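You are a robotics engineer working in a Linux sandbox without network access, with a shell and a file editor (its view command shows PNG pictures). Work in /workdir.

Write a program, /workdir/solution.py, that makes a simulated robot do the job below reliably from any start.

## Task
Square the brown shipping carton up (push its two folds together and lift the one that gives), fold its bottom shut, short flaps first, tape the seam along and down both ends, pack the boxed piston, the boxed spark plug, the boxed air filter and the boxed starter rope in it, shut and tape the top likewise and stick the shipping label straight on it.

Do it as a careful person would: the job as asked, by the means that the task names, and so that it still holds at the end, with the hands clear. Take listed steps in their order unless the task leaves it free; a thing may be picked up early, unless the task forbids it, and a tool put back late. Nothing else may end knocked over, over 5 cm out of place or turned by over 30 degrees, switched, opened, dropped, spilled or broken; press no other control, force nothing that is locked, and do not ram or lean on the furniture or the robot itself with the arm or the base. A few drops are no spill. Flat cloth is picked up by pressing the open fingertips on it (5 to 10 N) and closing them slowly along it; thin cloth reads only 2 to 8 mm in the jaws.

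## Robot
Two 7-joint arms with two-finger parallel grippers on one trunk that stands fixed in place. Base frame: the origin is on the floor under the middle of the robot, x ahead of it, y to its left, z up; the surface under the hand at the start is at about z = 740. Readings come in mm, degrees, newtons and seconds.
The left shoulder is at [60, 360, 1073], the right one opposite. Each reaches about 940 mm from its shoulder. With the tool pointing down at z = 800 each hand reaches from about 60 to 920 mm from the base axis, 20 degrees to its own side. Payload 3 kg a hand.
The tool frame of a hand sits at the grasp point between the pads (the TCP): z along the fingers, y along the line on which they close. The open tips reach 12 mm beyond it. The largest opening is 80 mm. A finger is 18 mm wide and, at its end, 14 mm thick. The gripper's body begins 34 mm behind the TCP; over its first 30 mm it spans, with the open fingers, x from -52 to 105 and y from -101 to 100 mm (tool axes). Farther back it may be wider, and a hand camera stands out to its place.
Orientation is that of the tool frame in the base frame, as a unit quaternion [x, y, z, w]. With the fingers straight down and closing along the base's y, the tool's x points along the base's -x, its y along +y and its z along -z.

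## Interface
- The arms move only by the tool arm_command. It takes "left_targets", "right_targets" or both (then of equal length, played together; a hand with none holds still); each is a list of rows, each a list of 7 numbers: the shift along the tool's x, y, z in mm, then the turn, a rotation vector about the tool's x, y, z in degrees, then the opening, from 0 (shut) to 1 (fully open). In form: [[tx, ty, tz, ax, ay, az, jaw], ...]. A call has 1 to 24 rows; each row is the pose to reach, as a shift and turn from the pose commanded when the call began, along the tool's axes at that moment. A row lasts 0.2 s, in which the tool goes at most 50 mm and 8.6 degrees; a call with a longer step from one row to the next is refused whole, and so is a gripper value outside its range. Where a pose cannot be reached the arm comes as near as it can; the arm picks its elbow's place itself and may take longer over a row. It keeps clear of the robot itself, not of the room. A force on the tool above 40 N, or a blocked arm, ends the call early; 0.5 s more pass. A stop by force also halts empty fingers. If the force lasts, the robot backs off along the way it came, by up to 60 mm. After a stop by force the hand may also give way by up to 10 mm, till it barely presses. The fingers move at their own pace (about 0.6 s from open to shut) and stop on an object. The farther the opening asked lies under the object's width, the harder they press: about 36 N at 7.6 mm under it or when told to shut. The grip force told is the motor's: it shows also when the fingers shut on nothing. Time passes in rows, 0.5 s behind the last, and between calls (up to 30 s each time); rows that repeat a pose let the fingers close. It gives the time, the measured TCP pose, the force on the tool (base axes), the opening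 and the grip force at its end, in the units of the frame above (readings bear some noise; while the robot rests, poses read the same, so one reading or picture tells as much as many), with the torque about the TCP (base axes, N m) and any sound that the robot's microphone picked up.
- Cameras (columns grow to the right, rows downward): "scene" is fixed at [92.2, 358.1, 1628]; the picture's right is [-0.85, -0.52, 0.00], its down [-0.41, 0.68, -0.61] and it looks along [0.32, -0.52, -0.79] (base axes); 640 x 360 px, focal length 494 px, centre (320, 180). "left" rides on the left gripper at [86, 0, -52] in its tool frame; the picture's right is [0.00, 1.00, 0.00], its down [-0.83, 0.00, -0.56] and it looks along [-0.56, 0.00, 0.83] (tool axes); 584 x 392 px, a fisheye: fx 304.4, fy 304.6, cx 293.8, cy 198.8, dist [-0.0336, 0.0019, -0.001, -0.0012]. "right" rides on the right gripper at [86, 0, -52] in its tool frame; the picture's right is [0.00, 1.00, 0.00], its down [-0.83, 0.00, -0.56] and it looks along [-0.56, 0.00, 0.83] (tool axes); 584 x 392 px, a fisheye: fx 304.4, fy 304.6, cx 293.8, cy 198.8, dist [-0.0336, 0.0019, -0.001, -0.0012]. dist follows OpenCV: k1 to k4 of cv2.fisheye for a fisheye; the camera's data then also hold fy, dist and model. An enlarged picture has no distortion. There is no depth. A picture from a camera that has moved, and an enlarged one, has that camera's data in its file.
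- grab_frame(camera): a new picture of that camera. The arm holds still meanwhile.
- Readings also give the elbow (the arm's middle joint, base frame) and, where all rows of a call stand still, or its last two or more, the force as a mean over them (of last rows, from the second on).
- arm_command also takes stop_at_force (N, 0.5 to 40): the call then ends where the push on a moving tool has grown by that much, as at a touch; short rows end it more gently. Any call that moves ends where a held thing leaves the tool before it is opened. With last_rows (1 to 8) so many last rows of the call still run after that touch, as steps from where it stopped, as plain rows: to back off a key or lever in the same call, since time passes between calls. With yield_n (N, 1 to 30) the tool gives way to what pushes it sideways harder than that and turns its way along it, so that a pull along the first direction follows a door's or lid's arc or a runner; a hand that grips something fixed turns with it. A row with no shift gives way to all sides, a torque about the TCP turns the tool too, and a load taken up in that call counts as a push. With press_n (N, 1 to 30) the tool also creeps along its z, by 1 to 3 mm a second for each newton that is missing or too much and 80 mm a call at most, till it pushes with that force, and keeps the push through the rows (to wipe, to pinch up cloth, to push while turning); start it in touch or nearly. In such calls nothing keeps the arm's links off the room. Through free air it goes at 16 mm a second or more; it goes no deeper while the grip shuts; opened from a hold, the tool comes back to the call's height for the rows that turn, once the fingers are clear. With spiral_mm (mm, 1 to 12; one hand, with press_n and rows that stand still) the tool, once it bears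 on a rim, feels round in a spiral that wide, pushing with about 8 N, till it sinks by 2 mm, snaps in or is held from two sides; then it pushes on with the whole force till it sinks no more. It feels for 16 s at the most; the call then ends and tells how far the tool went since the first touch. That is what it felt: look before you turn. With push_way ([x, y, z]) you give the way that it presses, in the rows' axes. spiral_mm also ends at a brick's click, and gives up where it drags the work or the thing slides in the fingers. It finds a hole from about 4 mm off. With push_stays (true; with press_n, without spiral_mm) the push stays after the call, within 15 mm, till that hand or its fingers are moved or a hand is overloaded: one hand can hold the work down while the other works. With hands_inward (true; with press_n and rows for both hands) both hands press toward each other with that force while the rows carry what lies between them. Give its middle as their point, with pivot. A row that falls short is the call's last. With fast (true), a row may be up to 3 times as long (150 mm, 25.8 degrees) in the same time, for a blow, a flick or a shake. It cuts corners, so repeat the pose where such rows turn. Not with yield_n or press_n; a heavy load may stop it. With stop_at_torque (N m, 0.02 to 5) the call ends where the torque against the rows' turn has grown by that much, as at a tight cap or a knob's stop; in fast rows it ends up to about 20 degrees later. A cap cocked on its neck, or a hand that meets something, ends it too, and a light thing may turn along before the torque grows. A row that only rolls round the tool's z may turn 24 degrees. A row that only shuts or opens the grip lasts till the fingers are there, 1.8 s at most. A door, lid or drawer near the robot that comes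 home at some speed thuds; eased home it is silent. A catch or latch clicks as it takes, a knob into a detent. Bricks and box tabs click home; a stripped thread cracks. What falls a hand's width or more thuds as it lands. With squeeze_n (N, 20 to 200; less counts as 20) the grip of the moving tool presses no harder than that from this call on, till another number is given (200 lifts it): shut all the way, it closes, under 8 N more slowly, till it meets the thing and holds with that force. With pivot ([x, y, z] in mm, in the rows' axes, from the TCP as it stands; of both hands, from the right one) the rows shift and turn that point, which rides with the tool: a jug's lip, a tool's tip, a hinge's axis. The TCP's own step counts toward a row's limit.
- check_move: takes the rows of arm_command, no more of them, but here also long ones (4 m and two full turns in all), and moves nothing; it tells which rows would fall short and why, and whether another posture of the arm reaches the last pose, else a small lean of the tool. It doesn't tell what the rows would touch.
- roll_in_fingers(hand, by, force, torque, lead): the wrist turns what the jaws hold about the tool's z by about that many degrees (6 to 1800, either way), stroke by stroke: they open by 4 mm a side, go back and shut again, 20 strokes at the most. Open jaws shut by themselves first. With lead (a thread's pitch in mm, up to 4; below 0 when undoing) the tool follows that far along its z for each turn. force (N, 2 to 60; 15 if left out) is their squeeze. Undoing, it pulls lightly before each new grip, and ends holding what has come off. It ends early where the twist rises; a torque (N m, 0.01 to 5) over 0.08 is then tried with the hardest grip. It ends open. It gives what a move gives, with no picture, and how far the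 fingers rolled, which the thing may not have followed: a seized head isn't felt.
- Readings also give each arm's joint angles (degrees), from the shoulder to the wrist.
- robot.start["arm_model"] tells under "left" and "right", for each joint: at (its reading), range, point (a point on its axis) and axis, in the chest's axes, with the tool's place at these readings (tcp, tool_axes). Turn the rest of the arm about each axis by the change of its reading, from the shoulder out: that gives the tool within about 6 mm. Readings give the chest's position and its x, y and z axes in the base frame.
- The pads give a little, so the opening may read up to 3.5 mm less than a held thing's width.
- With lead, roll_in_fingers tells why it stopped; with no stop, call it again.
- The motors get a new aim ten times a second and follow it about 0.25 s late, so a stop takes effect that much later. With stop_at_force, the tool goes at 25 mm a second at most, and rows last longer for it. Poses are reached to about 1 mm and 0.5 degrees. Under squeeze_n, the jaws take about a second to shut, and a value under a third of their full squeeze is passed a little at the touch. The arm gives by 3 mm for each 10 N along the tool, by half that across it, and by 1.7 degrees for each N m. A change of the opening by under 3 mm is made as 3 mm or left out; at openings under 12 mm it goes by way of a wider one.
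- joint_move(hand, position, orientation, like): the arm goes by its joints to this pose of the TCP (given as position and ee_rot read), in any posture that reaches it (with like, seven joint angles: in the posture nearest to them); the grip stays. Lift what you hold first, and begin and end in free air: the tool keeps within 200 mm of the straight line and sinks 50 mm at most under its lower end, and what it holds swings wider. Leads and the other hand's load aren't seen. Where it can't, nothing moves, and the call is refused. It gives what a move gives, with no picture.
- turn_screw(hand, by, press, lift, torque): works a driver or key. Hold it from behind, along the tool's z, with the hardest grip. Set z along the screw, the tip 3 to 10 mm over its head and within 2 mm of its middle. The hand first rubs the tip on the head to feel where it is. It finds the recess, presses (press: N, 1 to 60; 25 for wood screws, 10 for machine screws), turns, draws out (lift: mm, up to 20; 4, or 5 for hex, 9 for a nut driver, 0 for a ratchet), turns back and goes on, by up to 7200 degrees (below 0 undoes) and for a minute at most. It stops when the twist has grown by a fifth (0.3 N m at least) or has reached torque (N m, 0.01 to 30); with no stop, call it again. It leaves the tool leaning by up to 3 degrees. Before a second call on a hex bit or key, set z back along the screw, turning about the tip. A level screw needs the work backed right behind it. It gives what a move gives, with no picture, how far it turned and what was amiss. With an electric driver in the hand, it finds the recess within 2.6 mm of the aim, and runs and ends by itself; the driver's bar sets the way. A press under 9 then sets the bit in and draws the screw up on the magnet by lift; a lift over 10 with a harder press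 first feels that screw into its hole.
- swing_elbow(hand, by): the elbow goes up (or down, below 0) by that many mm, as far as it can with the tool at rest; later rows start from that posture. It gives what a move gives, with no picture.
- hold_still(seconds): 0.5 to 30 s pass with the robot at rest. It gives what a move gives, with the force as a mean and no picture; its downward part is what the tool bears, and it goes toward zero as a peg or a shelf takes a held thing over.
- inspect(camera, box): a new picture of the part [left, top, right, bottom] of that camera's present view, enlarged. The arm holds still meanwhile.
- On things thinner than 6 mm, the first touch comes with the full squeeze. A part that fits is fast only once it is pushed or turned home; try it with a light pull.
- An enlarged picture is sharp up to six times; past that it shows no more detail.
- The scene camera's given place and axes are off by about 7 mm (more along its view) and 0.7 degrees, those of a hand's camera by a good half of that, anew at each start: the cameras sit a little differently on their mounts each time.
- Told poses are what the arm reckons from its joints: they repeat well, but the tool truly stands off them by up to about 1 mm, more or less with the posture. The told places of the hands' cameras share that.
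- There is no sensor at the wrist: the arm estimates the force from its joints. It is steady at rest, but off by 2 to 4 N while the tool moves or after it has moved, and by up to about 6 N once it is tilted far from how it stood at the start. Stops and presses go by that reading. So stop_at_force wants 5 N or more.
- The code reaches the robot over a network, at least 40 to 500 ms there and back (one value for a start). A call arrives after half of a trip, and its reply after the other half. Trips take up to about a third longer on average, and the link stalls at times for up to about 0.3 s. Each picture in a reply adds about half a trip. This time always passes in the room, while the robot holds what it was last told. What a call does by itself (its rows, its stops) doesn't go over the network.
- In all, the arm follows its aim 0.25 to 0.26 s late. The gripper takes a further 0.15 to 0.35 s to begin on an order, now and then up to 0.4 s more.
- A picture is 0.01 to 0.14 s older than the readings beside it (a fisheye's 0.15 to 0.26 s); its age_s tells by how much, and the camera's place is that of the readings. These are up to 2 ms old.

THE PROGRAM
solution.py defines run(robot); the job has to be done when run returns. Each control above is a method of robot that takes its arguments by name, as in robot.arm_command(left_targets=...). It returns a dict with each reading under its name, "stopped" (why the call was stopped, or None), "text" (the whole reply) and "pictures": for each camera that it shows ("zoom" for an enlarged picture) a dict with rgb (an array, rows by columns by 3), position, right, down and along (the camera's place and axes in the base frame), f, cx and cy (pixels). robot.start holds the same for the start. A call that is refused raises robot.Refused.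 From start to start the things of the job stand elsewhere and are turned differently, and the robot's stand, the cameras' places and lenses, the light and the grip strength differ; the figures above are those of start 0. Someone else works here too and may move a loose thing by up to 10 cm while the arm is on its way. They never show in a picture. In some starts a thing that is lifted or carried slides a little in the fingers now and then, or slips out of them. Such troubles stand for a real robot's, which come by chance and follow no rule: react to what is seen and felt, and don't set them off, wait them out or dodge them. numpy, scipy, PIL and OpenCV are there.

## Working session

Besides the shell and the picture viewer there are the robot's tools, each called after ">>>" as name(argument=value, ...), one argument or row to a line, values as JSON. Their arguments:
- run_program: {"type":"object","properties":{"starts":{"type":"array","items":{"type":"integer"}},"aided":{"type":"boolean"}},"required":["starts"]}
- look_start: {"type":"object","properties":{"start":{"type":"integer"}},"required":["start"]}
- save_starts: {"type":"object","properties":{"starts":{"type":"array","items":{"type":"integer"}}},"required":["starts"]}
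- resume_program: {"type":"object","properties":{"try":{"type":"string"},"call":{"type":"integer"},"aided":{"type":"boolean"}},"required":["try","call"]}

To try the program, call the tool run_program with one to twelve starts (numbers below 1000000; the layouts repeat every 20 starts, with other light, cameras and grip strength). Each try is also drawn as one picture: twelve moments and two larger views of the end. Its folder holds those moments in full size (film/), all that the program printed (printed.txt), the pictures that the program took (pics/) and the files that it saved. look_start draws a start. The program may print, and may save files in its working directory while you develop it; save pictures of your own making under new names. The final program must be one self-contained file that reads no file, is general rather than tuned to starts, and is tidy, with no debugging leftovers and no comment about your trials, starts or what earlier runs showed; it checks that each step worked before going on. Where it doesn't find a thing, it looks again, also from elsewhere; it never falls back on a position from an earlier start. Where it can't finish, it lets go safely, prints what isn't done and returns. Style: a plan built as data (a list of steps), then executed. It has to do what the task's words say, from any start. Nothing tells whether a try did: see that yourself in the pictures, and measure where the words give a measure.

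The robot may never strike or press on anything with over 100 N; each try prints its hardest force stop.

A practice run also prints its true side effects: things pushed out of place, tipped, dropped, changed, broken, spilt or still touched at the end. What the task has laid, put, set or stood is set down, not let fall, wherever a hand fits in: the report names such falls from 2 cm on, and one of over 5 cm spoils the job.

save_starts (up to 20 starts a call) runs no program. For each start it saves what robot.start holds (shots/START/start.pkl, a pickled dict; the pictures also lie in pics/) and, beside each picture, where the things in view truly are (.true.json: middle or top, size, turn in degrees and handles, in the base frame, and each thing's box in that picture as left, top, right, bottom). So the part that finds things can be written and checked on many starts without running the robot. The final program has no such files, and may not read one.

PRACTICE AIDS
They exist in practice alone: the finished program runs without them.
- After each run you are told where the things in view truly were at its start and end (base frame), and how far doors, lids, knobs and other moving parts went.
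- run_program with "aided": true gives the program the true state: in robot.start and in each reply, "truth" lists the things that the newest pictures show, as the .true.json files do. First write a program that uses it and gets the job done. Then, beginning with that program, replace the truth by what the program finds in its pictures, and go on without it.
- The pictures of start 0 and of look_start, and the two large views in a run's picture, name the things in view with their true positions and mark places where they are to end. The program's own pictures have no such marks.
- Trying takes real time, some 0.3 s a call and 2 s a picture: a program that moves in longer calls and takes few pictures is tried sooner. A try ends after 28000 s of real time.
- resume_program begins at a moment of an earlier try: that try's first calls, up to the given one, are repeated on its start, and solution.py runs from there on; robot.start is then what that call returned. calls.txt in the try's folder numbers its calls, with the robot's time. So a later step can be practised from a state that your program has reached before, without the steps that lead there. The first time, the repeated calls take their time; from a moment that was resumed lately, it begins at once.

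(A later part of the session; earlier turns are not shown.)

View /workdir/tmp/a.png

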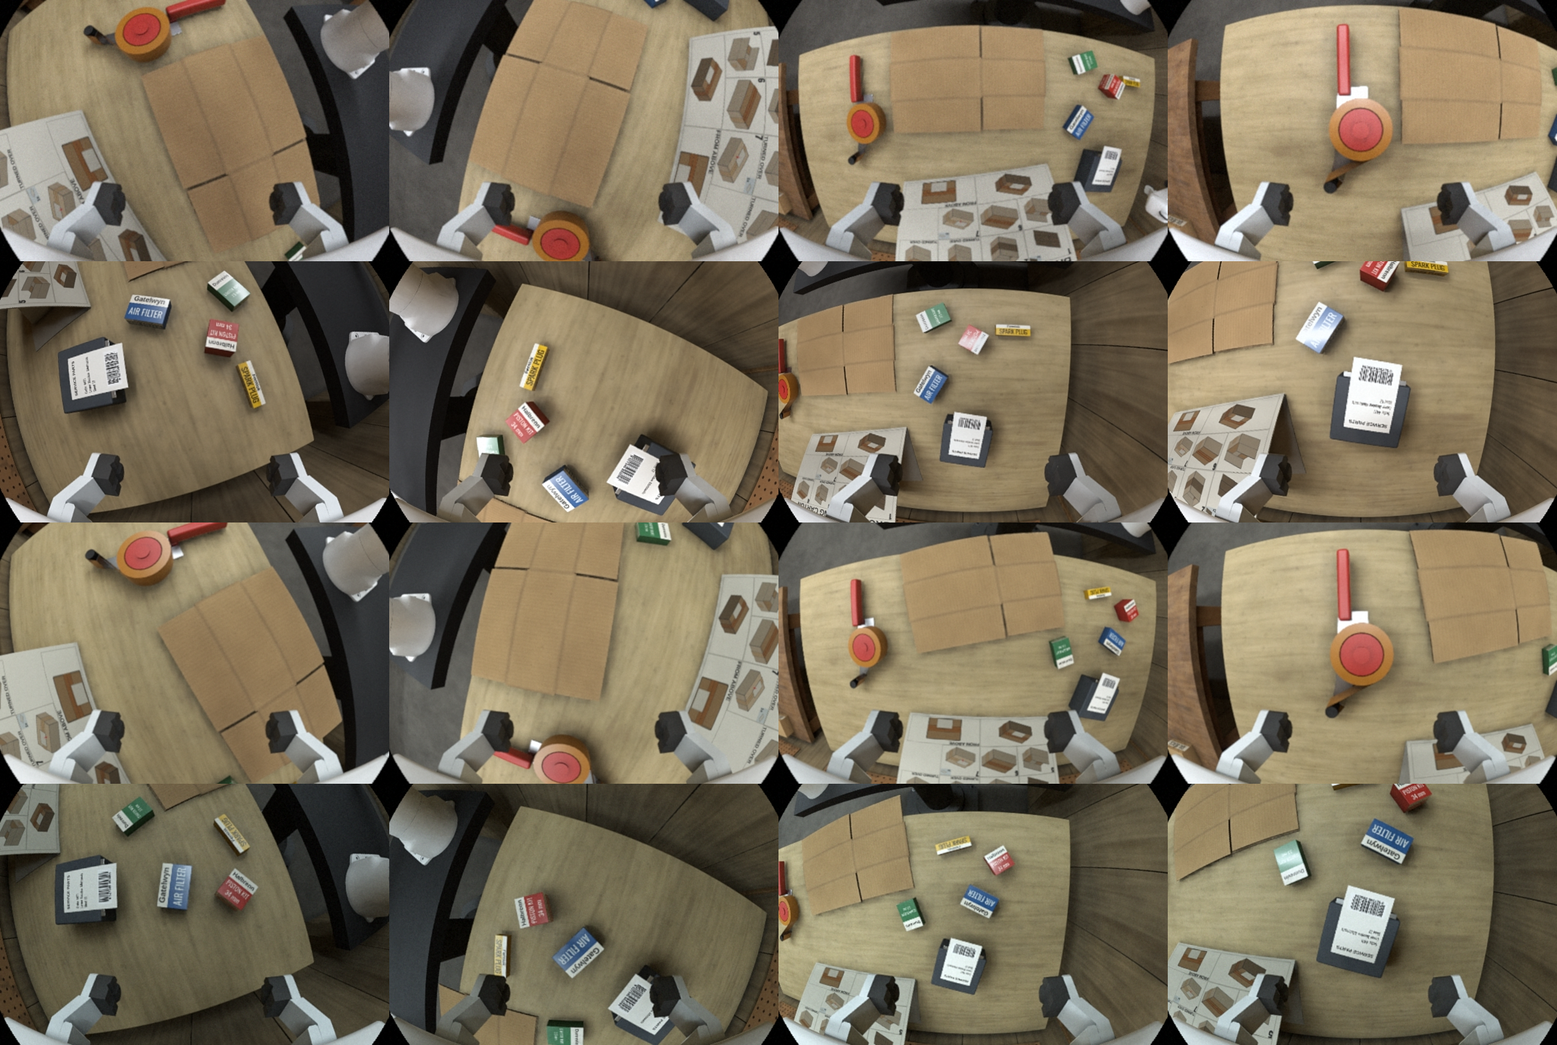

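>>> run_program(
  starts=[102,103,104,105,106,107,108,109,110],
  aided=true,
)

```text
start 102: the program ran to its end; ended at 33 s after 18 calls; force stops 0; side effects: none; picture: runs/055_start102/film.png
truly, at the start (base frame, mm): brown shipping carton middle [400.0, -113.0, 742.0], turned -81.0 degrees; boxed piston middle [337.0, 72.0, 768.0], turned -147.0 degrees; brown shipping carton inside top [356.0, -120.0, 828.0], turned -81.0 degrees; boxed spark plug middle [286.0, 224.0, 753.0], turned -74.0 degrees; boxed air filter middle [413.0, 319.0, 757.0], turned -176.0 degrees; boxed starter rope middle [450.0, 114.0, 755.0], turned 18.0 degrees; shipping label middle [567.0, 167.0, 815.0], turned -97.0 degrees; brown shipping carton back top flap middle [519.0, -266.0, 752.0], turned to 0.0 degrees (shut 90.0, open 0.0); brown shipping carton back wall middle [426.0, -280.0, 752.0], turned to 178.0 degrees (shut 90.0, open 0.0); carton leaflet middle [759.0, -203.0, 873.0], turned -102.0 degrees; brown shipping carton front top flap middle [492.0, -98.0, 742.0], turned to 0.0 degrees (shut 90.0, open 0.0); brown shipping carton left top flap middle [483.0, -64.0, 749.0], turned to 0.0 degrees (shut 90.0, open 0.0); brown shipping carton back bottom flap middle [334.0, -295.0, 752.0], turned to 0.0 degrees (shut 90.0, open 0.0); label feeder middle [593.0, 164.0, 777.0], turned -97.0 degrees; brown shipping carton left wall middle [394.0, -78.0, 749.0], turned to 2.0 degrees (shut 90.0, open 0.0); red tape gun middle [444.0, -506.0, 769.0], turned 2.0 degrees
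truly, at the end (base frame, mm): brown shipping carton middle [400.0, -113.0, 742.0], turned -81.0 degrees; boxed piston middle [337.0, 72.0, 768.0], turned -147.0 degrees; brown shipping carton inside top [356.0, -120.0, 828.0], turned -81.0 degrees; boxed spark plug middle [286.0, 224.0, 753.0], turned -74.0 degrees; boxed air filter middle [413.0, 319.0, 757.0], turned -176.0 degrees; boxed starter rope middle [450.0, 114.0, 755.0], turned 18.0 degrees; shipping label middle [567.0, 167.0, 815.0], turned -97.0 degrees; red tape gun middle [444.0, -506.0, 769.0], turned 2.0 degrees
truly, parts that move: brown shipping carton back top flap turns from 90 (shut) to 0 (open) degrees: 0 at the start, 0 to 0 on the way, 0 at the end; brown shipping carton back wall turns from 90 (shut) to 0 (open) degrees: 178 at the start, 178 to 178 on the way, 178 at the end; brown shipping carton front top flap turns from 90 (shut) to 0 (open) degrees: 0 at the start, 0 to 0 on the way, 0 at the end; brown shipping carton left top flap turns from 90 (shut) to 0 (open) degrees: 0 at the start, 0 to 0 on the way, 0 at the end; brown shipping carton back bottom flap turns from 90 (shut) to 0 (open) degrees: 0 at the start, 0 to 0 on the way, 0 at the end; brown shipping carton left wall turns from 90 (shut) to 0 (open) degrees: 2 at the start, 2 to 2 on the way, 2 at the end; brown shipping carton right top flap turns from 90 (shut) to 0 (open) degrees: -0 at the start, -0 to -0 on the way, -0 at the end; brown shipping carton right wall turns from 90 (shut) to 0 (open) degrees: 2 at the start, 2 to 2 on the way, 2 at the end

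start 103: the program ran to its end; ended at 29 s after 18 calls; force stops 0; side effects: none; picture: runs/055_start103/film.png
truly, at the start (base frame, mm): brown shipping carton middle [505.0, -54.0, 742.0], turned -82.0 degrees; boxed piston middle [410.0, 161.0, 768.0], turned -121.0 degrees; brown shipping carton inside top [461.0, -61.0, 828.0], turned -82.0 degrees; boxed spark plug middle [431.0, 283.0, 753.0], turned 68.0 degrees; boxed air filter middle [534.0, 198.0, 757.0], turned -176.0 degrees; boxed starter rope middle [553.0, 120.0, 755.0], turned 91.0 degrees; shipping label middle [633.0, 238.0, 815.0], turned -87.0 degrees; brown shipping carton back top flap middle [623.0, -209.0, 752.0], turned to 0.0 degrees (shut 90.0, open 0.0); brown shipping carton front top flap middle [598.0, -41.0, 742.0], turned to 0.0 degrees (shut 90.0, open 0.0); brown shipping carton left top flap middle [589.0, -7.0, 749.0], turned to 0.0 degrees (shut 90.0, open 0.0); brown shipping carton back wall middle [530.0, -223.0, 752.0], turned to 178.0 degrees (shut 90.0, open 0.0); brown shipping carton left wall middle [500.0, -20.0, 749.0], turned to 2.0 degrees (shut 90.0, open 0.0); carton leaflet middle [882.0, -72.0, 873.0], turned -97.0 degrees; label feeder middle [659.0, 240.0, 777.0], turned -87.0 degrees; brown shipping carton back bottom flap middle [437.0, -236.0, 752.0], turned to 0.0 degrees (shut 90.0, open 0.0); brown shipping carton front bottom flap middle [413.0, -68.0, 742.0], turned to 0.0 degrees (shut 90.0, open 0.0)
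truly, at the end (base frame, mm): brown shipping carton middle [505.0, -54.0, 742.0], turned -82.0 degrees; boxed piston middle [410.0, 161.0, 768.0], turned -121.0 degrees; brown shipping carton inside top [461.0, -61.0, 828.0], turned -82.0 degrees; boxed spark plug middle [431.0, 283.0, 753.0], turned 68.0 degrees; boxed air filter middle [534.0, 198.0, 757.0], turned -176.0 degrees; boxed starter rope middle [553.0, 120.0, 755.0], turned 91.0 degrees; shipping label middle [633.0, 238.0, 815.0], turned -87.0 degrees
truly, parts that move: brown shipping carton back top flap turns from 90 (shut) to 0 (open) degrees: 0 at the start, 0 to 0 on the way, 0 at the end; brown shipping carton front top flap turns from 90 (shut) to 0 (open) degrees: 0 at the start, 0 to 0 on the way, 0 at the end; brown shipping carton left top flap turns from 90 (shut) to 0 (open) degrees: 0 at the start, 0 to 0 on the way, 0 at the end; brown shipping carton back wall turns from 90 (shut) to 0 (open) degrees: 178 at the start, 178 to 178 on the way, 178 at the end; brown shipping carton left wall turns from 90 (shut) to 0 (open) degrees: 2 at the start, 2 to 2 on the way, 2 at the end; brown shipping carton back bottom flap turns from 90 (shut) to 0 (open) degrees: 0 at the start, 0 to 0 on the way, 0 at the end; brown shipping carton front bottom flap turns from 90 (shut) to 0 (open) degrees: 0 at the start, 0 to 0 on the way, 0 at the end; brown shipping carton left bottom flap turns from 90 (shut) to 0 (open) degrees: 0 at the start, 0 to 0 on the way, 0 at the end

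start 104: the program ran to its end; ended at 38 s after 18 calls; force stops 0; side effects: none; picture: runs/055_start104/film.png
truly, at the start (base frame, mm): brown shipping carton middle [589.0, -122.0, 742.0], turned -97.0 degrees; boxed piston middle [440.0, 63.0, 768.0], turned 103.0 degrees; brown shipping carton inside top [544.0, -117.0, 828.0], turned -97.0 degrees; boxed spark plug middle [629.0, 345.0, 753.0], turned -25.0 degrees; boxed air filter middle [636.0, 242.0, 757.0], turned 171.0 degrees; boxed starter rope middle [528.0, 166.0, 755.0], turned 108.0 degrees; shipping label middle [710.0, 98.0, 815.0], turned -94.0 degrees; brown shipping carton left bottom flap middle [503.0, -77.0, 749.0], turned to 0.0 degrees (shut 90.0, open 0.0); brown shipping carton front bottom flap middle [495.0, -112.0, 742.0], turned to 0.0 degrees (shut 90.0, open 0.0); label feeder middle [736.0, 96.0, 777.0], turned -94.0 degrees; brown shipping carton left wall middle [593.0, -87.0, 749.0], turned to 2.0 degrees (shut 90.0, open 0.0); brown shipping carton back bottom flap middle [476.0, -280.0, 752.0], turned to 0.0 degrees (shut 90.0, open 0.0); brown shipping carton back wall middle [569.0, -291.0, 752.0], turned to 178.0 degrees (shut 90.0, open 0.0); brown shipping carton right bottom flap middle [476.0, -316.0, 745.0], turned to -0.0 degrees (shut 90.0, open 0.0); brown shipping carton left top flap middle [682.0, -98.0, 749.0], turned to 0.0 degrees (shut 90.0, open 0.0); brown shipping carton front top flap middle [682.0, -133.0, 742.0], turned to 0.0 degrees (shut 90.0, open 0.0)
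truly, at the end (base frame, mm): brown shipping carton middle [589.0, -122.0, 742.0], turned -97.0 degrees; boxed piston middle [440.0, 63.0, 768.0], turned 103.0 degrees; brown shipping carton inside top [544.0, -117.0, 828.0], turned -97.0 degrees; boxed spark plug middle [629.0, 345.0, 753.0], turned -25.0 degrees; boxed air filter middle [636.0, 242.0, 757.0], turned 171.0 degrees; boxed starter rope middle [528.0, 166.0, 755.0], turned 108.0 degrees; shipping label middle [710.0, 98.0, 815.0], turned -94.0 degrees
truly, parts that move: brown shipping carton left bottom flap turns from 90 (shut) to 0 (open) degrees: 0 at the start, 0 to 0 on the way, 0 at the end; brown shipping carton front bottom flap turns from 90 (shut) to 0 (open) degrees: 0 at the start, 0 to 0 on the way, 0 at the end; brown shipping carton left wall turns from 90 (shut) to 0 (open) degrees: 2 at the start, 2 to 2 on the way, 2 at the end; brown shipping carton back bottom flap turns from 90 (shut) to 0 (open) degrees: 0 at the start, 0 to 0 on the way, 0 at the end; brown shipping carton back wall turns from 90 (shut) to 0 (open) degrees: 178 at the start, 178 to 178 on the way, 178 at the end; brown shipping carton right bottom flap turns from 90 (shut) to 0 (open) degrees: -0 at the start, -0 to -0 on the way, -0 at the end; brown shipping carton left top flap turns from 90 (shut) to 0 (open) degrees: 0 at the start, 0 to 0 on the way, 0 at the end; brown shipping carton front top flap turns from 90 (shut) to 0 (open) degrees: 0 at the start, 0 to 0 on the way, 0 at the end

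start 105: the program ran to its end; ended at 32 s after 18 calls; force stops 0; side effects: none; picture: runs/055_start105/film.png
truly, at the start (base frame, mm): brown shipping carton middle [390.0, -67.0, 742.0], turned -90.0 degrees; boxed piston middle [473.0, 143.0, 768.0], turned -25.0 degrees; brown shipping carton inside top [345.0, -67.0, 828.0], turned -90.0 degrees; boxed spark plug middle [376.0, 122.0, 753.0], turned 89.0 degrees; boxed air filter middle [414.0, 241.0, 757.0], turned -115.0 degrees; boxed starter rope middle [507.0, 383.0, 755.0], turned -95.0 degrees; shipping label middle [657.0, 142.0, 815.0], turned -54.0 degrees; brown shipping carton left top flap middle [480.0, -32.0, 749.0], turned to 0.0 degrees (shut 90.0, open 0.0); brown shipping carton front top flap middle [484.0, -67.0, 742.0], turned to 0.0 degrees (shut 90.0, open 0.0); brown shipping carton left wall middle [390.0, -32.0, 749.0], turned to 2.0 degrees (shut 90.0, open 0.0); brown shipping carton back top flap middle [483.0, -237.0, 752.0], turned to 0.0 degrees (shut 90.0, open 0.0); label feeder middle [678.0, 157.0, 777.0], turned -54.0 degrees; brown shipping carton back wall middle [389.0, -237.0, 752.0], turned to 178.0 degrees (shut 90.0, open 0.0); brown shipping carton left bottom flap middle [300.0, -32.0, 749.0], turned to 0.0 degrees (shut 90.0, open 0.0); brown shipping carton front bottom flap middle [296.0, -67.0, 742.0], turned to 0.0 degrees (shut 90.0, open 0.0); brown shipping carton back bottom flap middle [295.0, -237.0, 752.0], turned to 0.0 degrees (shut 90.0, open 0.0)
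truly, at the end (base frame, mm): brown shipping carton middle [390.0, -67.0, 742.0], turned -90.0 degrees; boxed piston middle [473.0, 143.0, 768.0], turned -25.0 degrees; brown shipping carton inside top [345.0, -67.0, 828.0], turned -90.0 degrees; boxed spark plug middle [376.0, 122.0, 753.0], turned 89.0 degrees; boxed air filter middle [414.0, 241.0, 757.0], turned -115.0 degrees; boxed starter rope middle [507.0, 383.0, 755.0], turned -95.0 degrees; shipping label middle [657.0, 142.0, 815.0], turned -54.0 degrees; red tape gun middle [494.0, -456.0, 769.0], turned 2.0 degrees
truly, parts that move: brown shipping carton left top flap turns from 90 (shut) to 0 (open) degrees: 0 at the start, 0 to 0 on the way, 0 at the end; brown shipping carton front top flap turns from 90 (shut) to 0 (open) degrees: 0 at the start, 0 to 0 on the way, 0 at the end; brown shipping carton left wall turns from 90 (shut) to 0 (open) degrees: 2 at the start, 2 to 2 on the way, 2 at the end; brown shipping carton back top flap turns from 90 (shut) to 0 (open) degrees: 0 at the start, 0 to 0 on the way, 0 at the end; brown shipping carton back wall turns from 90 (shut) to 0 (open) degrees: 178 at the start, 178 to 178 on the way, 178 at the end; brown shipping carton left bottom flap turns from 90 (shut) to 0 (open) degrees: 0 at the start, 0 to 0 on the way, 0 at the end; brown shipping carton front bottom flap turns from 90 (shut) to 0 (open) degrees: 0 at the start, 0 to 0 on the way, 0 at the end; brown shipping carton back bottom flap turns from 90 (shut) to 0 (open) degrees: 0 at the start, 0 to 0 on the way, 0 at the end

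start 106: the program ran to its end; ended at 30 s after 18 calls; force stops 0; side effects: none; picture: runs/055_start106/film.png
truly, at the start (base frame, mm): brown shipping carton middle [477.0, -141.0, 742.0], turned -10.0 degrees; boxed piston middle [421.0, 69.0, 768.0], turned -45.0 degrees; brown shipping carton inside top [469.0, -185.0, 828.0], turned -10.0 degrees; boxed spark plug middle [410.0, 267.0, 753.0], turned -120.0 degrees; boxed air filter middle [545.0, 341.0, 757.0], turned 159.0 degrees; boxed starter rope middle [531.0, 146.0, 755.0], turned -133.0 degrees; shipping label middle [703.0, 159.0, 815.0], turned -86.0 degrees; label feeder middle [729.0, 160.0, 777.0], turned -86.0 degrees; brown shipping carton back bottom flap middle [628.0, -264.0, 752.0], turned to 0.0 degrees (shut 90.0, open 0.0); brown shipping carton front bottom flap middle [461.0, -234.0, 742.0], turned to 0.1 degrees (shut 90.0, open 0.0); brown shipping carton left bottom flap middle [427.0, -224.0, 749.0], turned to 0.0 degrees (shut 90.0, open 0.0); brown shipping carton back wall middle [645.0, -172.0, 752.0], turned to 178.0 degrees (shut 90.0, open 0.0); brown shipping carton left wall middle [443.0, -135.0, 749.0], turned to 2.0 degrees (shut 90.0, open 0.0); brown shipping carton left top flap middle [459.0, -47.0, 749.0], turned to 0.0 degrees (shut 90.0, open 0.0); brown shipping carton front top flap middle [494.0, -49.0, 742.0], turned to 0.0 degrees (shut 90.0, open 0.0); brown shipping carton back top flap middle [661.0, -79.0, 752.0], turned to 0.0 degrees (shut 90.0, open 0.0)
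truly, at the end (base frame, mm): boxed piston middle [421.0, 69.0, 768.0], turned -45.0 degrees; brown shipping carton inside top [469.0, -185.0, 828.0], turned -10.0 degrees; boxed spark plug middle [410.0, 267.0, 753.0], turned -120.0 degrees; boxed air filter middle [545.0, 341.0, 757.0], turned 159.0 degrees; boxed starter rope middle [531.0, 146.0, 755.0], turned -133.0 degrees; shipping label middle [703.0, 159.0, 815.0], turned -86.0 degrees
truly, parts that move: brown shipping carton back bottom flap turns from 90 (shut) to 0 (open) degrees: 0 at the start, 0 to 0 on the way, 0 at the end; brown shipping carton front bottom flap turns from 90 (shut) to 0 (open) degrees: 0.1 at the start, 0.1 to 0.1 on the way, 0.1 at the end; brown shipping carton left bottom flap turns from 90 (shut) to 0 (open) degrees: 0 at the start, 0 to 0 on the way, 0 at the end; brown shipping carton back wall turns from 90 (shut) to 0 (open) degrees: 178 at the start, 178 to 178 on the way, 178 at the end; brown shipping carton left wall turns from 90 (shut) to 0 (open) degrees: 2 at the start, 2 to 2 on the way, 2 at the end; brown shipping carton left top flap turns from 90 (shut) to 0 (open) degrees: 0 at the start, 0 to 0 on the way, 0 at the end; brown shipping carton front top flap turns from 90 (shut) to 0 (open) degrees: 0 at the start, 0 to 0 on the way, 0 at the end; brown shipping carton back top flap turns from 90 (shut) to 0 (open) degrees: 0 at the start, 0 to 0 on the way, 0 at the end

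start 107: the program ran to its end; ended at 30 s after 18 calls; force stops 0; side effects: none; picture: runs/055_start107/film.png
truly, at the start (base frame, mm): brown shipping carton middle [630.0, -45.0, 742.0], turned -90.0 degrees; boxed piston middle [482.0, 267.0, 768.0], turned -86.0 degrees; brown shipping carton inside top [585.0, -45.0, 828.0], turned -90.0 degrees; boxed spark plug middle [600.0, 364.0, 753.0], turned -82.0 degrees; boxed air filter middle [566.0, 221.0, 757.0], turned -174.0 degrees; boxed starter rope middle [736.0, 314.0, 755.0], turned 76.0 degrees; shipping label middle [770.0, 200.0, 815.0], turned -90.0 degrees; brown shipping carton back wall middle [630.0, -215.0, 752.0], turned to 178.0 degrees (shut 90.0, open 0.0); brown shipping carton back top flap middle [724.0, -215.0, 752.0], turned to 0.0 degrees (shut 90.0, open 0.0); brown shipping carton right wall middle [630.0, -250.0, 745.0], turned to 2.0 degrees (shut 90.0, open 0.0); brown shipping carton left wall middle [630.0, -10.0, 749.0], turned to 2.0 degrees (shut 90.0, open 0.0); brown shipping carton front top flap middle [724.0, -45.0, 742.0], turned to 0.0 degrees (shut 90.0, open 0.0); brown shipping carton back bottom flap middle [536.0, -215.0, 752.0], turned to 0.0 degrees (shut 90.0, open 0.0); brown shipping carton left top flap middle [720.0, -10.0, 749.0], turned to 0.0 degrees (shut 90.0, open 0.0); brown shipping carton front bottom flap middle [536.0, -45.0, 742.0], turned to 0.0 degrees (shut 90.0, open 0.0); brown shipping carton right bottom flap middle [540.0, -250.0, 745.0], turned to -0.0 degrees (shut 90.0, open 0.0)
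truly, at the end (base frame, mm): brown shipping carton middle [630.0, -45.0, 742.0], turned -90.0 degrees; boxed piston middle [482.0, 267.0, 768.0], turned -86.0 degrees; brown shipping carton inside top [585.0, -45.0, 828.0], turned -90.0 degrees; boxed spark plug middle [600.0, 364.0, 753.0], turned -82.0 degrees; boxed air filter middle [566.0, 221.0, 757.0], turned -174.0 degrees; boxed starter rope middle [736.0, 314.0, 755.0], turned 76.0 degrees; shipping label middle [770.0, 200.0, 815.0], turned -90.0 degrees
truly, parts that move: brown shipping carton back wall turns from 90 (shut) to 0 (open) degrees: 178 at the start, 178 to 178 on the way, 178 at the end; brown shipping carton back top flap turns from 90 (shut) to 0 (open) degrees: 0 at the start, 0 to 0 on the way, 0 at the end; brown shipping carton right wall turns from 90 (shut) to 0 (open) degrees: 2 at the start, 2 to 2 on the way, 2 at the end; brown shipping carton left wall turns from 90 (shut) to 0 (open) degrees: 2 at the start, 2 to 2 on the way, 2 at the end; brown shipping carton front top flap turns from 90 (shut) to 0 (open) degrees: 0 at the start, 0 to 0 on the way, 0 at the end; brown shipping carton back bottom flap turns from 90 (shut) to 0 (open) degrees: 0 at the start, 0 to 0 on the way, 0 at the end; brown shipping carton left top flap turns from 90 (shut) to 0 (open) degrees: 0 at the start, 0 to 0 on the way, 0 at the end; brown shipping carton front bottom flap turns from 90 (shut) to 0 (open) degrees: 0 at the start, 0 to 0 on the way, 0 at the end

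start 108: the program ran to its end; ended at 29 s after 18 calls; force stops 0; side effects: none; picture: runs/055_start108/film.png
truly, at the start (base frame, mm): brown shipping carton middle [483.0, -115.0, 742.0], turned -98.0 degrees; boxed piston middle [358.0, 124.0, 768.0], turned -129.0 degrees; brown shipping carton inside top [439.0, -109.0, 828.0], turned -98.0 degrees; boxed spark plug middle [373.0, 234.0, 753.0], turned -138.0 degrees; boxed air filter middle [535.0, 256.0, 757.0], turned 11.0 degrees; boxed starter rope middle [506.0, 74.0, 755.0], turned 97.0 degrees; shipping label middle [654.0, 141.0, 815.0], turned -59.0 degrees; brown shipping carton back top flap middle [551.0, -297.0, 752.0], turned to 0.0 degrees (shut 90.0, open 0.0); brown shipping carton right top flap middle [542.0, -331.0, 745.0], turned to -0.0 degrees (shut 90.0, open 0.0); brown shipping carton back wall middle [458.0, -284.0, 752.0], turned to 178.0 degrees (shut 90.0, open 0.0); brown shipping carton right wall middle [453.0, -319.0, 745.0], turned to 2.0 degrees (shut 90.0, open 0.0); brown shipping carton front top flap middle [576.0, -129.0, 742.0], turned to 0.0 degrees (shut 90.0, open 0.0); brown shipping carton left top flap middle [577.0, -94.0, 749.0], turned to 0.0 degrees (shut 90.0, open 0.0); carton leaflet middle [825.0, -204.0, 873.0], turned -86.0 degrees; brown shipping carton back bottom flap middle [365.0, -270.0, 752.0], turned to 0.0 degrees (shut 90.0, open 0.0); brown shipping carton left wall middle [488.0, -81.0, 749.0], turned to 2.0 degrees (shut 90.0, open 0.0)
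truly, at the end (base frame, mm): brown shipping carton middle [483.0, -115.0, 742.0], turned -98.0 degrees; boxed piston middle [358.0, 124.0, 768.0], turned -129.0 degrees; brown shipping carton inside top [439.0, -109.0, 828.0], turned -98.0 degrees; boxed spark plug middle [373.0, 234.0, 753.0], turned -138.0 degrees; boxed air filter middle [535.0, 256.0, 757.0], turned 11.0 degrees; boxed starter rope middle [506.0, 74.0, 755.0], turned 97.0 degrees; shipping label middle [654.0, 141.0, 815.0], turned -59.0 degrees; red tape gun middle [494.0, -506.0, 769.0], turned 2.0 degrees
truly, parts that move: brown shipping carton back top flap turns from 90 (shut) to 0 (open) degrees: 0 at the start, 0 to 0 on the way, 0 at the end; brown shipping carton right top flap turns from 90 (shut) to 0 (open) degrees: -0 at the start, -0 to -0 on the way, -0 at the end; brown shipping carton back wall turns from 90 (shut) to 0 (open) degrees: 178 at the start, 178 to 178 on the way, 178 at the end; brown shipping carton right wall turns from 90 (shut) to 0 (open) degrees: 2 at the start, 2 to 2 on the way, 2 at the end; brown shipping carton front top flap turns from 90 (shut) to 0 (open) degrees: 0 at the start, 0 to 0 on the way, 0 at the end; brown shipping carton left top flap turns from 90 (shut) to 0 (open) degrees: 0 at the start, 0 to 0 on the way, 0 at the end; brown shipping carton back bottom flap turns from 90 (shut) to 0 (open) degrees: 0 at the start, 0 to 0 on the way, 0 at the end; brown shipping carton left wall turns from 90 (shut) to 0 (open) degrees: 2 at the start, 2 to 2 on the way, 2 at the end

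start 109: the program ran to its end; ended at 34 s after 18 calls; force stops 0; side effects: none; picture: runs/055_start109/film.png
truly, at the start (base frame, mm): brown shipping carton middle [602.0, -99.0, 742.0], turned -119.0 degrees; boxed piston middle [660.0, 317.0, 768.0], turned 73.0 degrees; brown shipping carton inside top [563.0, -77.0, 828.0], turned -119.0 degrees; boxed spark plug middle [414.0, 133.0, 753.0], turned -86.0 degrees; boxed air filter middle [653.0, 166.0, 757.0], turned -174.0 degrees; boxed starter rope middle [535.0, 155.0, 755.0], turned 61.0 degrees; shipping label middle [796.0, 69.0, 815.0], turned -52.0 degrees; brown shipping carton back top flap middle [603.0, -293.0, 752.0], turned to 0.0 degrees (shut 90.0, open 0.0); brown shipping carton front top flap middle [685.0, -144.0, 742.0], turned to 0.0 degrees (shut 90.0, open 0.0); brown shipping carton back wall middle [520.0, -247.0, 752.0], turned to 178.0 degrees (shut 90.0, open 0.0); brown shipping carton left top flap middle [698.0, -111.0, 749.0], turned to 0.0 degrees (shut 90.0, open 0.0); label feeder middle [816.0, 85.0, 777.0], turned -52.0 degrees; brown shipping carton left wall middle [619.0, -68.0, 749.0], turned to 2.0 degrees (shut 90.0, open 0.0); brown shipping carton back bottom flap middle [438.0, -202.0, 752.0], turned to 0.0 degrees (shut 90.0, open 0.0); carton leaflet middle [943.0, -297.0, 873.0], turned -93.0 degrees; brown shipping carton front bottom flap middle [520.0, -53.0, 742.0], turned to 0.0 degrees (shut 90.0, open 0.0)
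truly, at the end (base frame, mm): brown shipping carton middle [602.0, -99.0, 742.0], turned -119.0 degrees; boxed piston middle [660.0, 317.0, 768.0], turned 73.0 degrees; brown shipping carton inside top [563.0, -77.0, 828.0], turned -119.0 degrees; boxed spark plug middle [414.0, 133.0, 753.0], turned -86.0 degrees; boxed air filter middle [653.0, 166.0, 757.0], turned -174.0 degrees; boxed starter rope middle [535.0, 155.0, 755.0], turned 61.0 degrees; shipping label middle [796.0, 69.0, 815.0], turned -52.0 degrees
truly, parts that move: brown shipping carton back top flap turns from 90 (shut) to 0 (open) degrees: 0 at the start, 0 to 0 on the way, 0 at the end; brown shipping carton front top flap turns from 90 (shut) to 0 (open) degrees: 0 at the start, 0 to 0 on the way, 0 at the end; brown shipping carton back wall turns from 90 (shut) to 0 (open) degrees: 178 at the start, 178 to 178 on the way, 178 at the end; brown shipping carton left top flap turns from 90 (shut) to 0 (open) degrees: 0 at the start, 0 to 0 on the way, 0 at the end; brown shipping carton left wall turns from 90 (shut) to 0 (open) degrees: 2 at the start, 2 to 2 on the way, 2 at the end; brown shipping carton back bottom flap turns from 90 (shut) to 0 (open) degrees: 0 at the start, 0 to 0 on the way, 0 at the end; brown shipping carton front bottom flap turns from 90 (shut) to 0 (open) degrees: 0 at the start, 0 to 0 on the way, 0 at the end; brown shipping carton left bottom flap turns from 90 (shut) to 0 (open) degrees: 0 at the start, 0 to 0 on the way, 0 at the end

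start 110: the program ran to its end; ended at 39 s after 18 calls; force stops 0; side effects: none; picture: runs/055_start110/film.png
truly, at the start (base frame, mm): brown shipping carton middle [494.0, -84.0, 742.0], turned -102.0 degrees; boxed piston middle [482.0, 272.0, 768.0], turned 89.0 degrees; brown shipping carton inside top [451.0, -74.0, 828.0], turned -102.0 degrees; boxed spark plug middle [484.0, 361.0, 753.0], turned -106.0 degrees; boxed air filter middle [555.0, 142.0, 757.0], turned 74.0 degrees; boxed starter rope middle [447.0, 157.0, 755.0], turned -144.0 degrees; shipping label middle [736.0, 58.0, 815.0], turned -90.0 degrees; brown shipping carton front top flap middle [586.0, -104.0, 742.0], turned to 0.0 degrees (shut 90.0, open 0.0); brown shipping carton left top flap middle [590.0, -69.0, 749.0], turned to 0.0 degrees (shut 90.0, open 0.0); brown shipping carton left wall middle [502.0, -49.0, 749.0], turned to 2.0 degrees (shut 90.0, open 0.0); brown shipping carton back top flap middle [549.0, -270.0, 752.0], turned to 0.0 degrees (shut 90.0, open 0.0); brown shipping carton back wall middle [458.0, -250.0, 752.0], turned to 178.0 degrees (shut 90.0, open 0.0); brown shipping carton right top flap middle [538.0, -303.0, 745.0], turned to -0.0 degrees (shut 90.0, open 0.0); brown shipping carton right wall middle [450.0, -284.0, 745.0], turned to 2.0 degrees (shut 90.0, open 0.0); brown shipping carton left bottom flap middle [414.0, -30.0, 749.0], turned to 0.0 degrees (shut 90.0, open 0.0); brown shipping carton front bottom flap middle [403.0, -64.0, 742.0], turned to 0.0 degrees (shut 90.0, open 0.0)
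truly, at the end (base frame, mm): brown shipping carton middle [494.0, -84.0, 742.0], turned -102.0 degrees; boxed piston middle [482.0, 272.0, 768.0], turned 89.0 degrees; brown shipping carton inside top [451.0, -74.0, 828.0], turned -102.0 degrees; boxed spark plug middle [484.0, 361.0, 753.0], turned -106.0 degrees; boxed air filter middle [555.0, 142.0, 757.0], turned 74.0 degrees; boxed starter rope middle [447.0, 157.0, 755.0], turned -144.0 degrees; shipping label middle [736.0, 58.0, 815.0], turned -90.0 degrees
truly, parts that move: brown shipping carton front top flap turns from 90 (shut) to 0 (open) degrees: 0 at the start, 0 to 0 on the way, 0 at the end; brown shipping carton left top flap turns from 90 (shut) to 0 (open) degrees: 0 at the start, 0 to 0 on the way, 0 at the end; brown shipping carton left wall turns from 90 (shut) to 0 (open) degrees: 2 at the start, 2 to 2 on the way, 2 at the end; brown shipping carton back top flap turns from 90 (shut) to 0 (open) degrees: 0 at the start, 0 to 0 on the way, 0 at the end; brown shipping carton back wall turns from 90 (shut) to 0 (open) degrees: 178 at the start, 178 to 178 on the way, 178 at the end; brown shipping carton right top flap turns from 90 (shut) to 0 (open) degrees: -0 at the start, -0 to -0 on the way, -0 at the end; brown shipping carton right wall turns from 90 (shut) to 0 (open) degrees: 2 at the start, 2 to 2 on the way, 2 at the end; brown shipping carton left bottom flap turns from 90 (shut) to 0 (open) degrees: 0 at the start, 0 to 0 on the way, 0 at the end
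```

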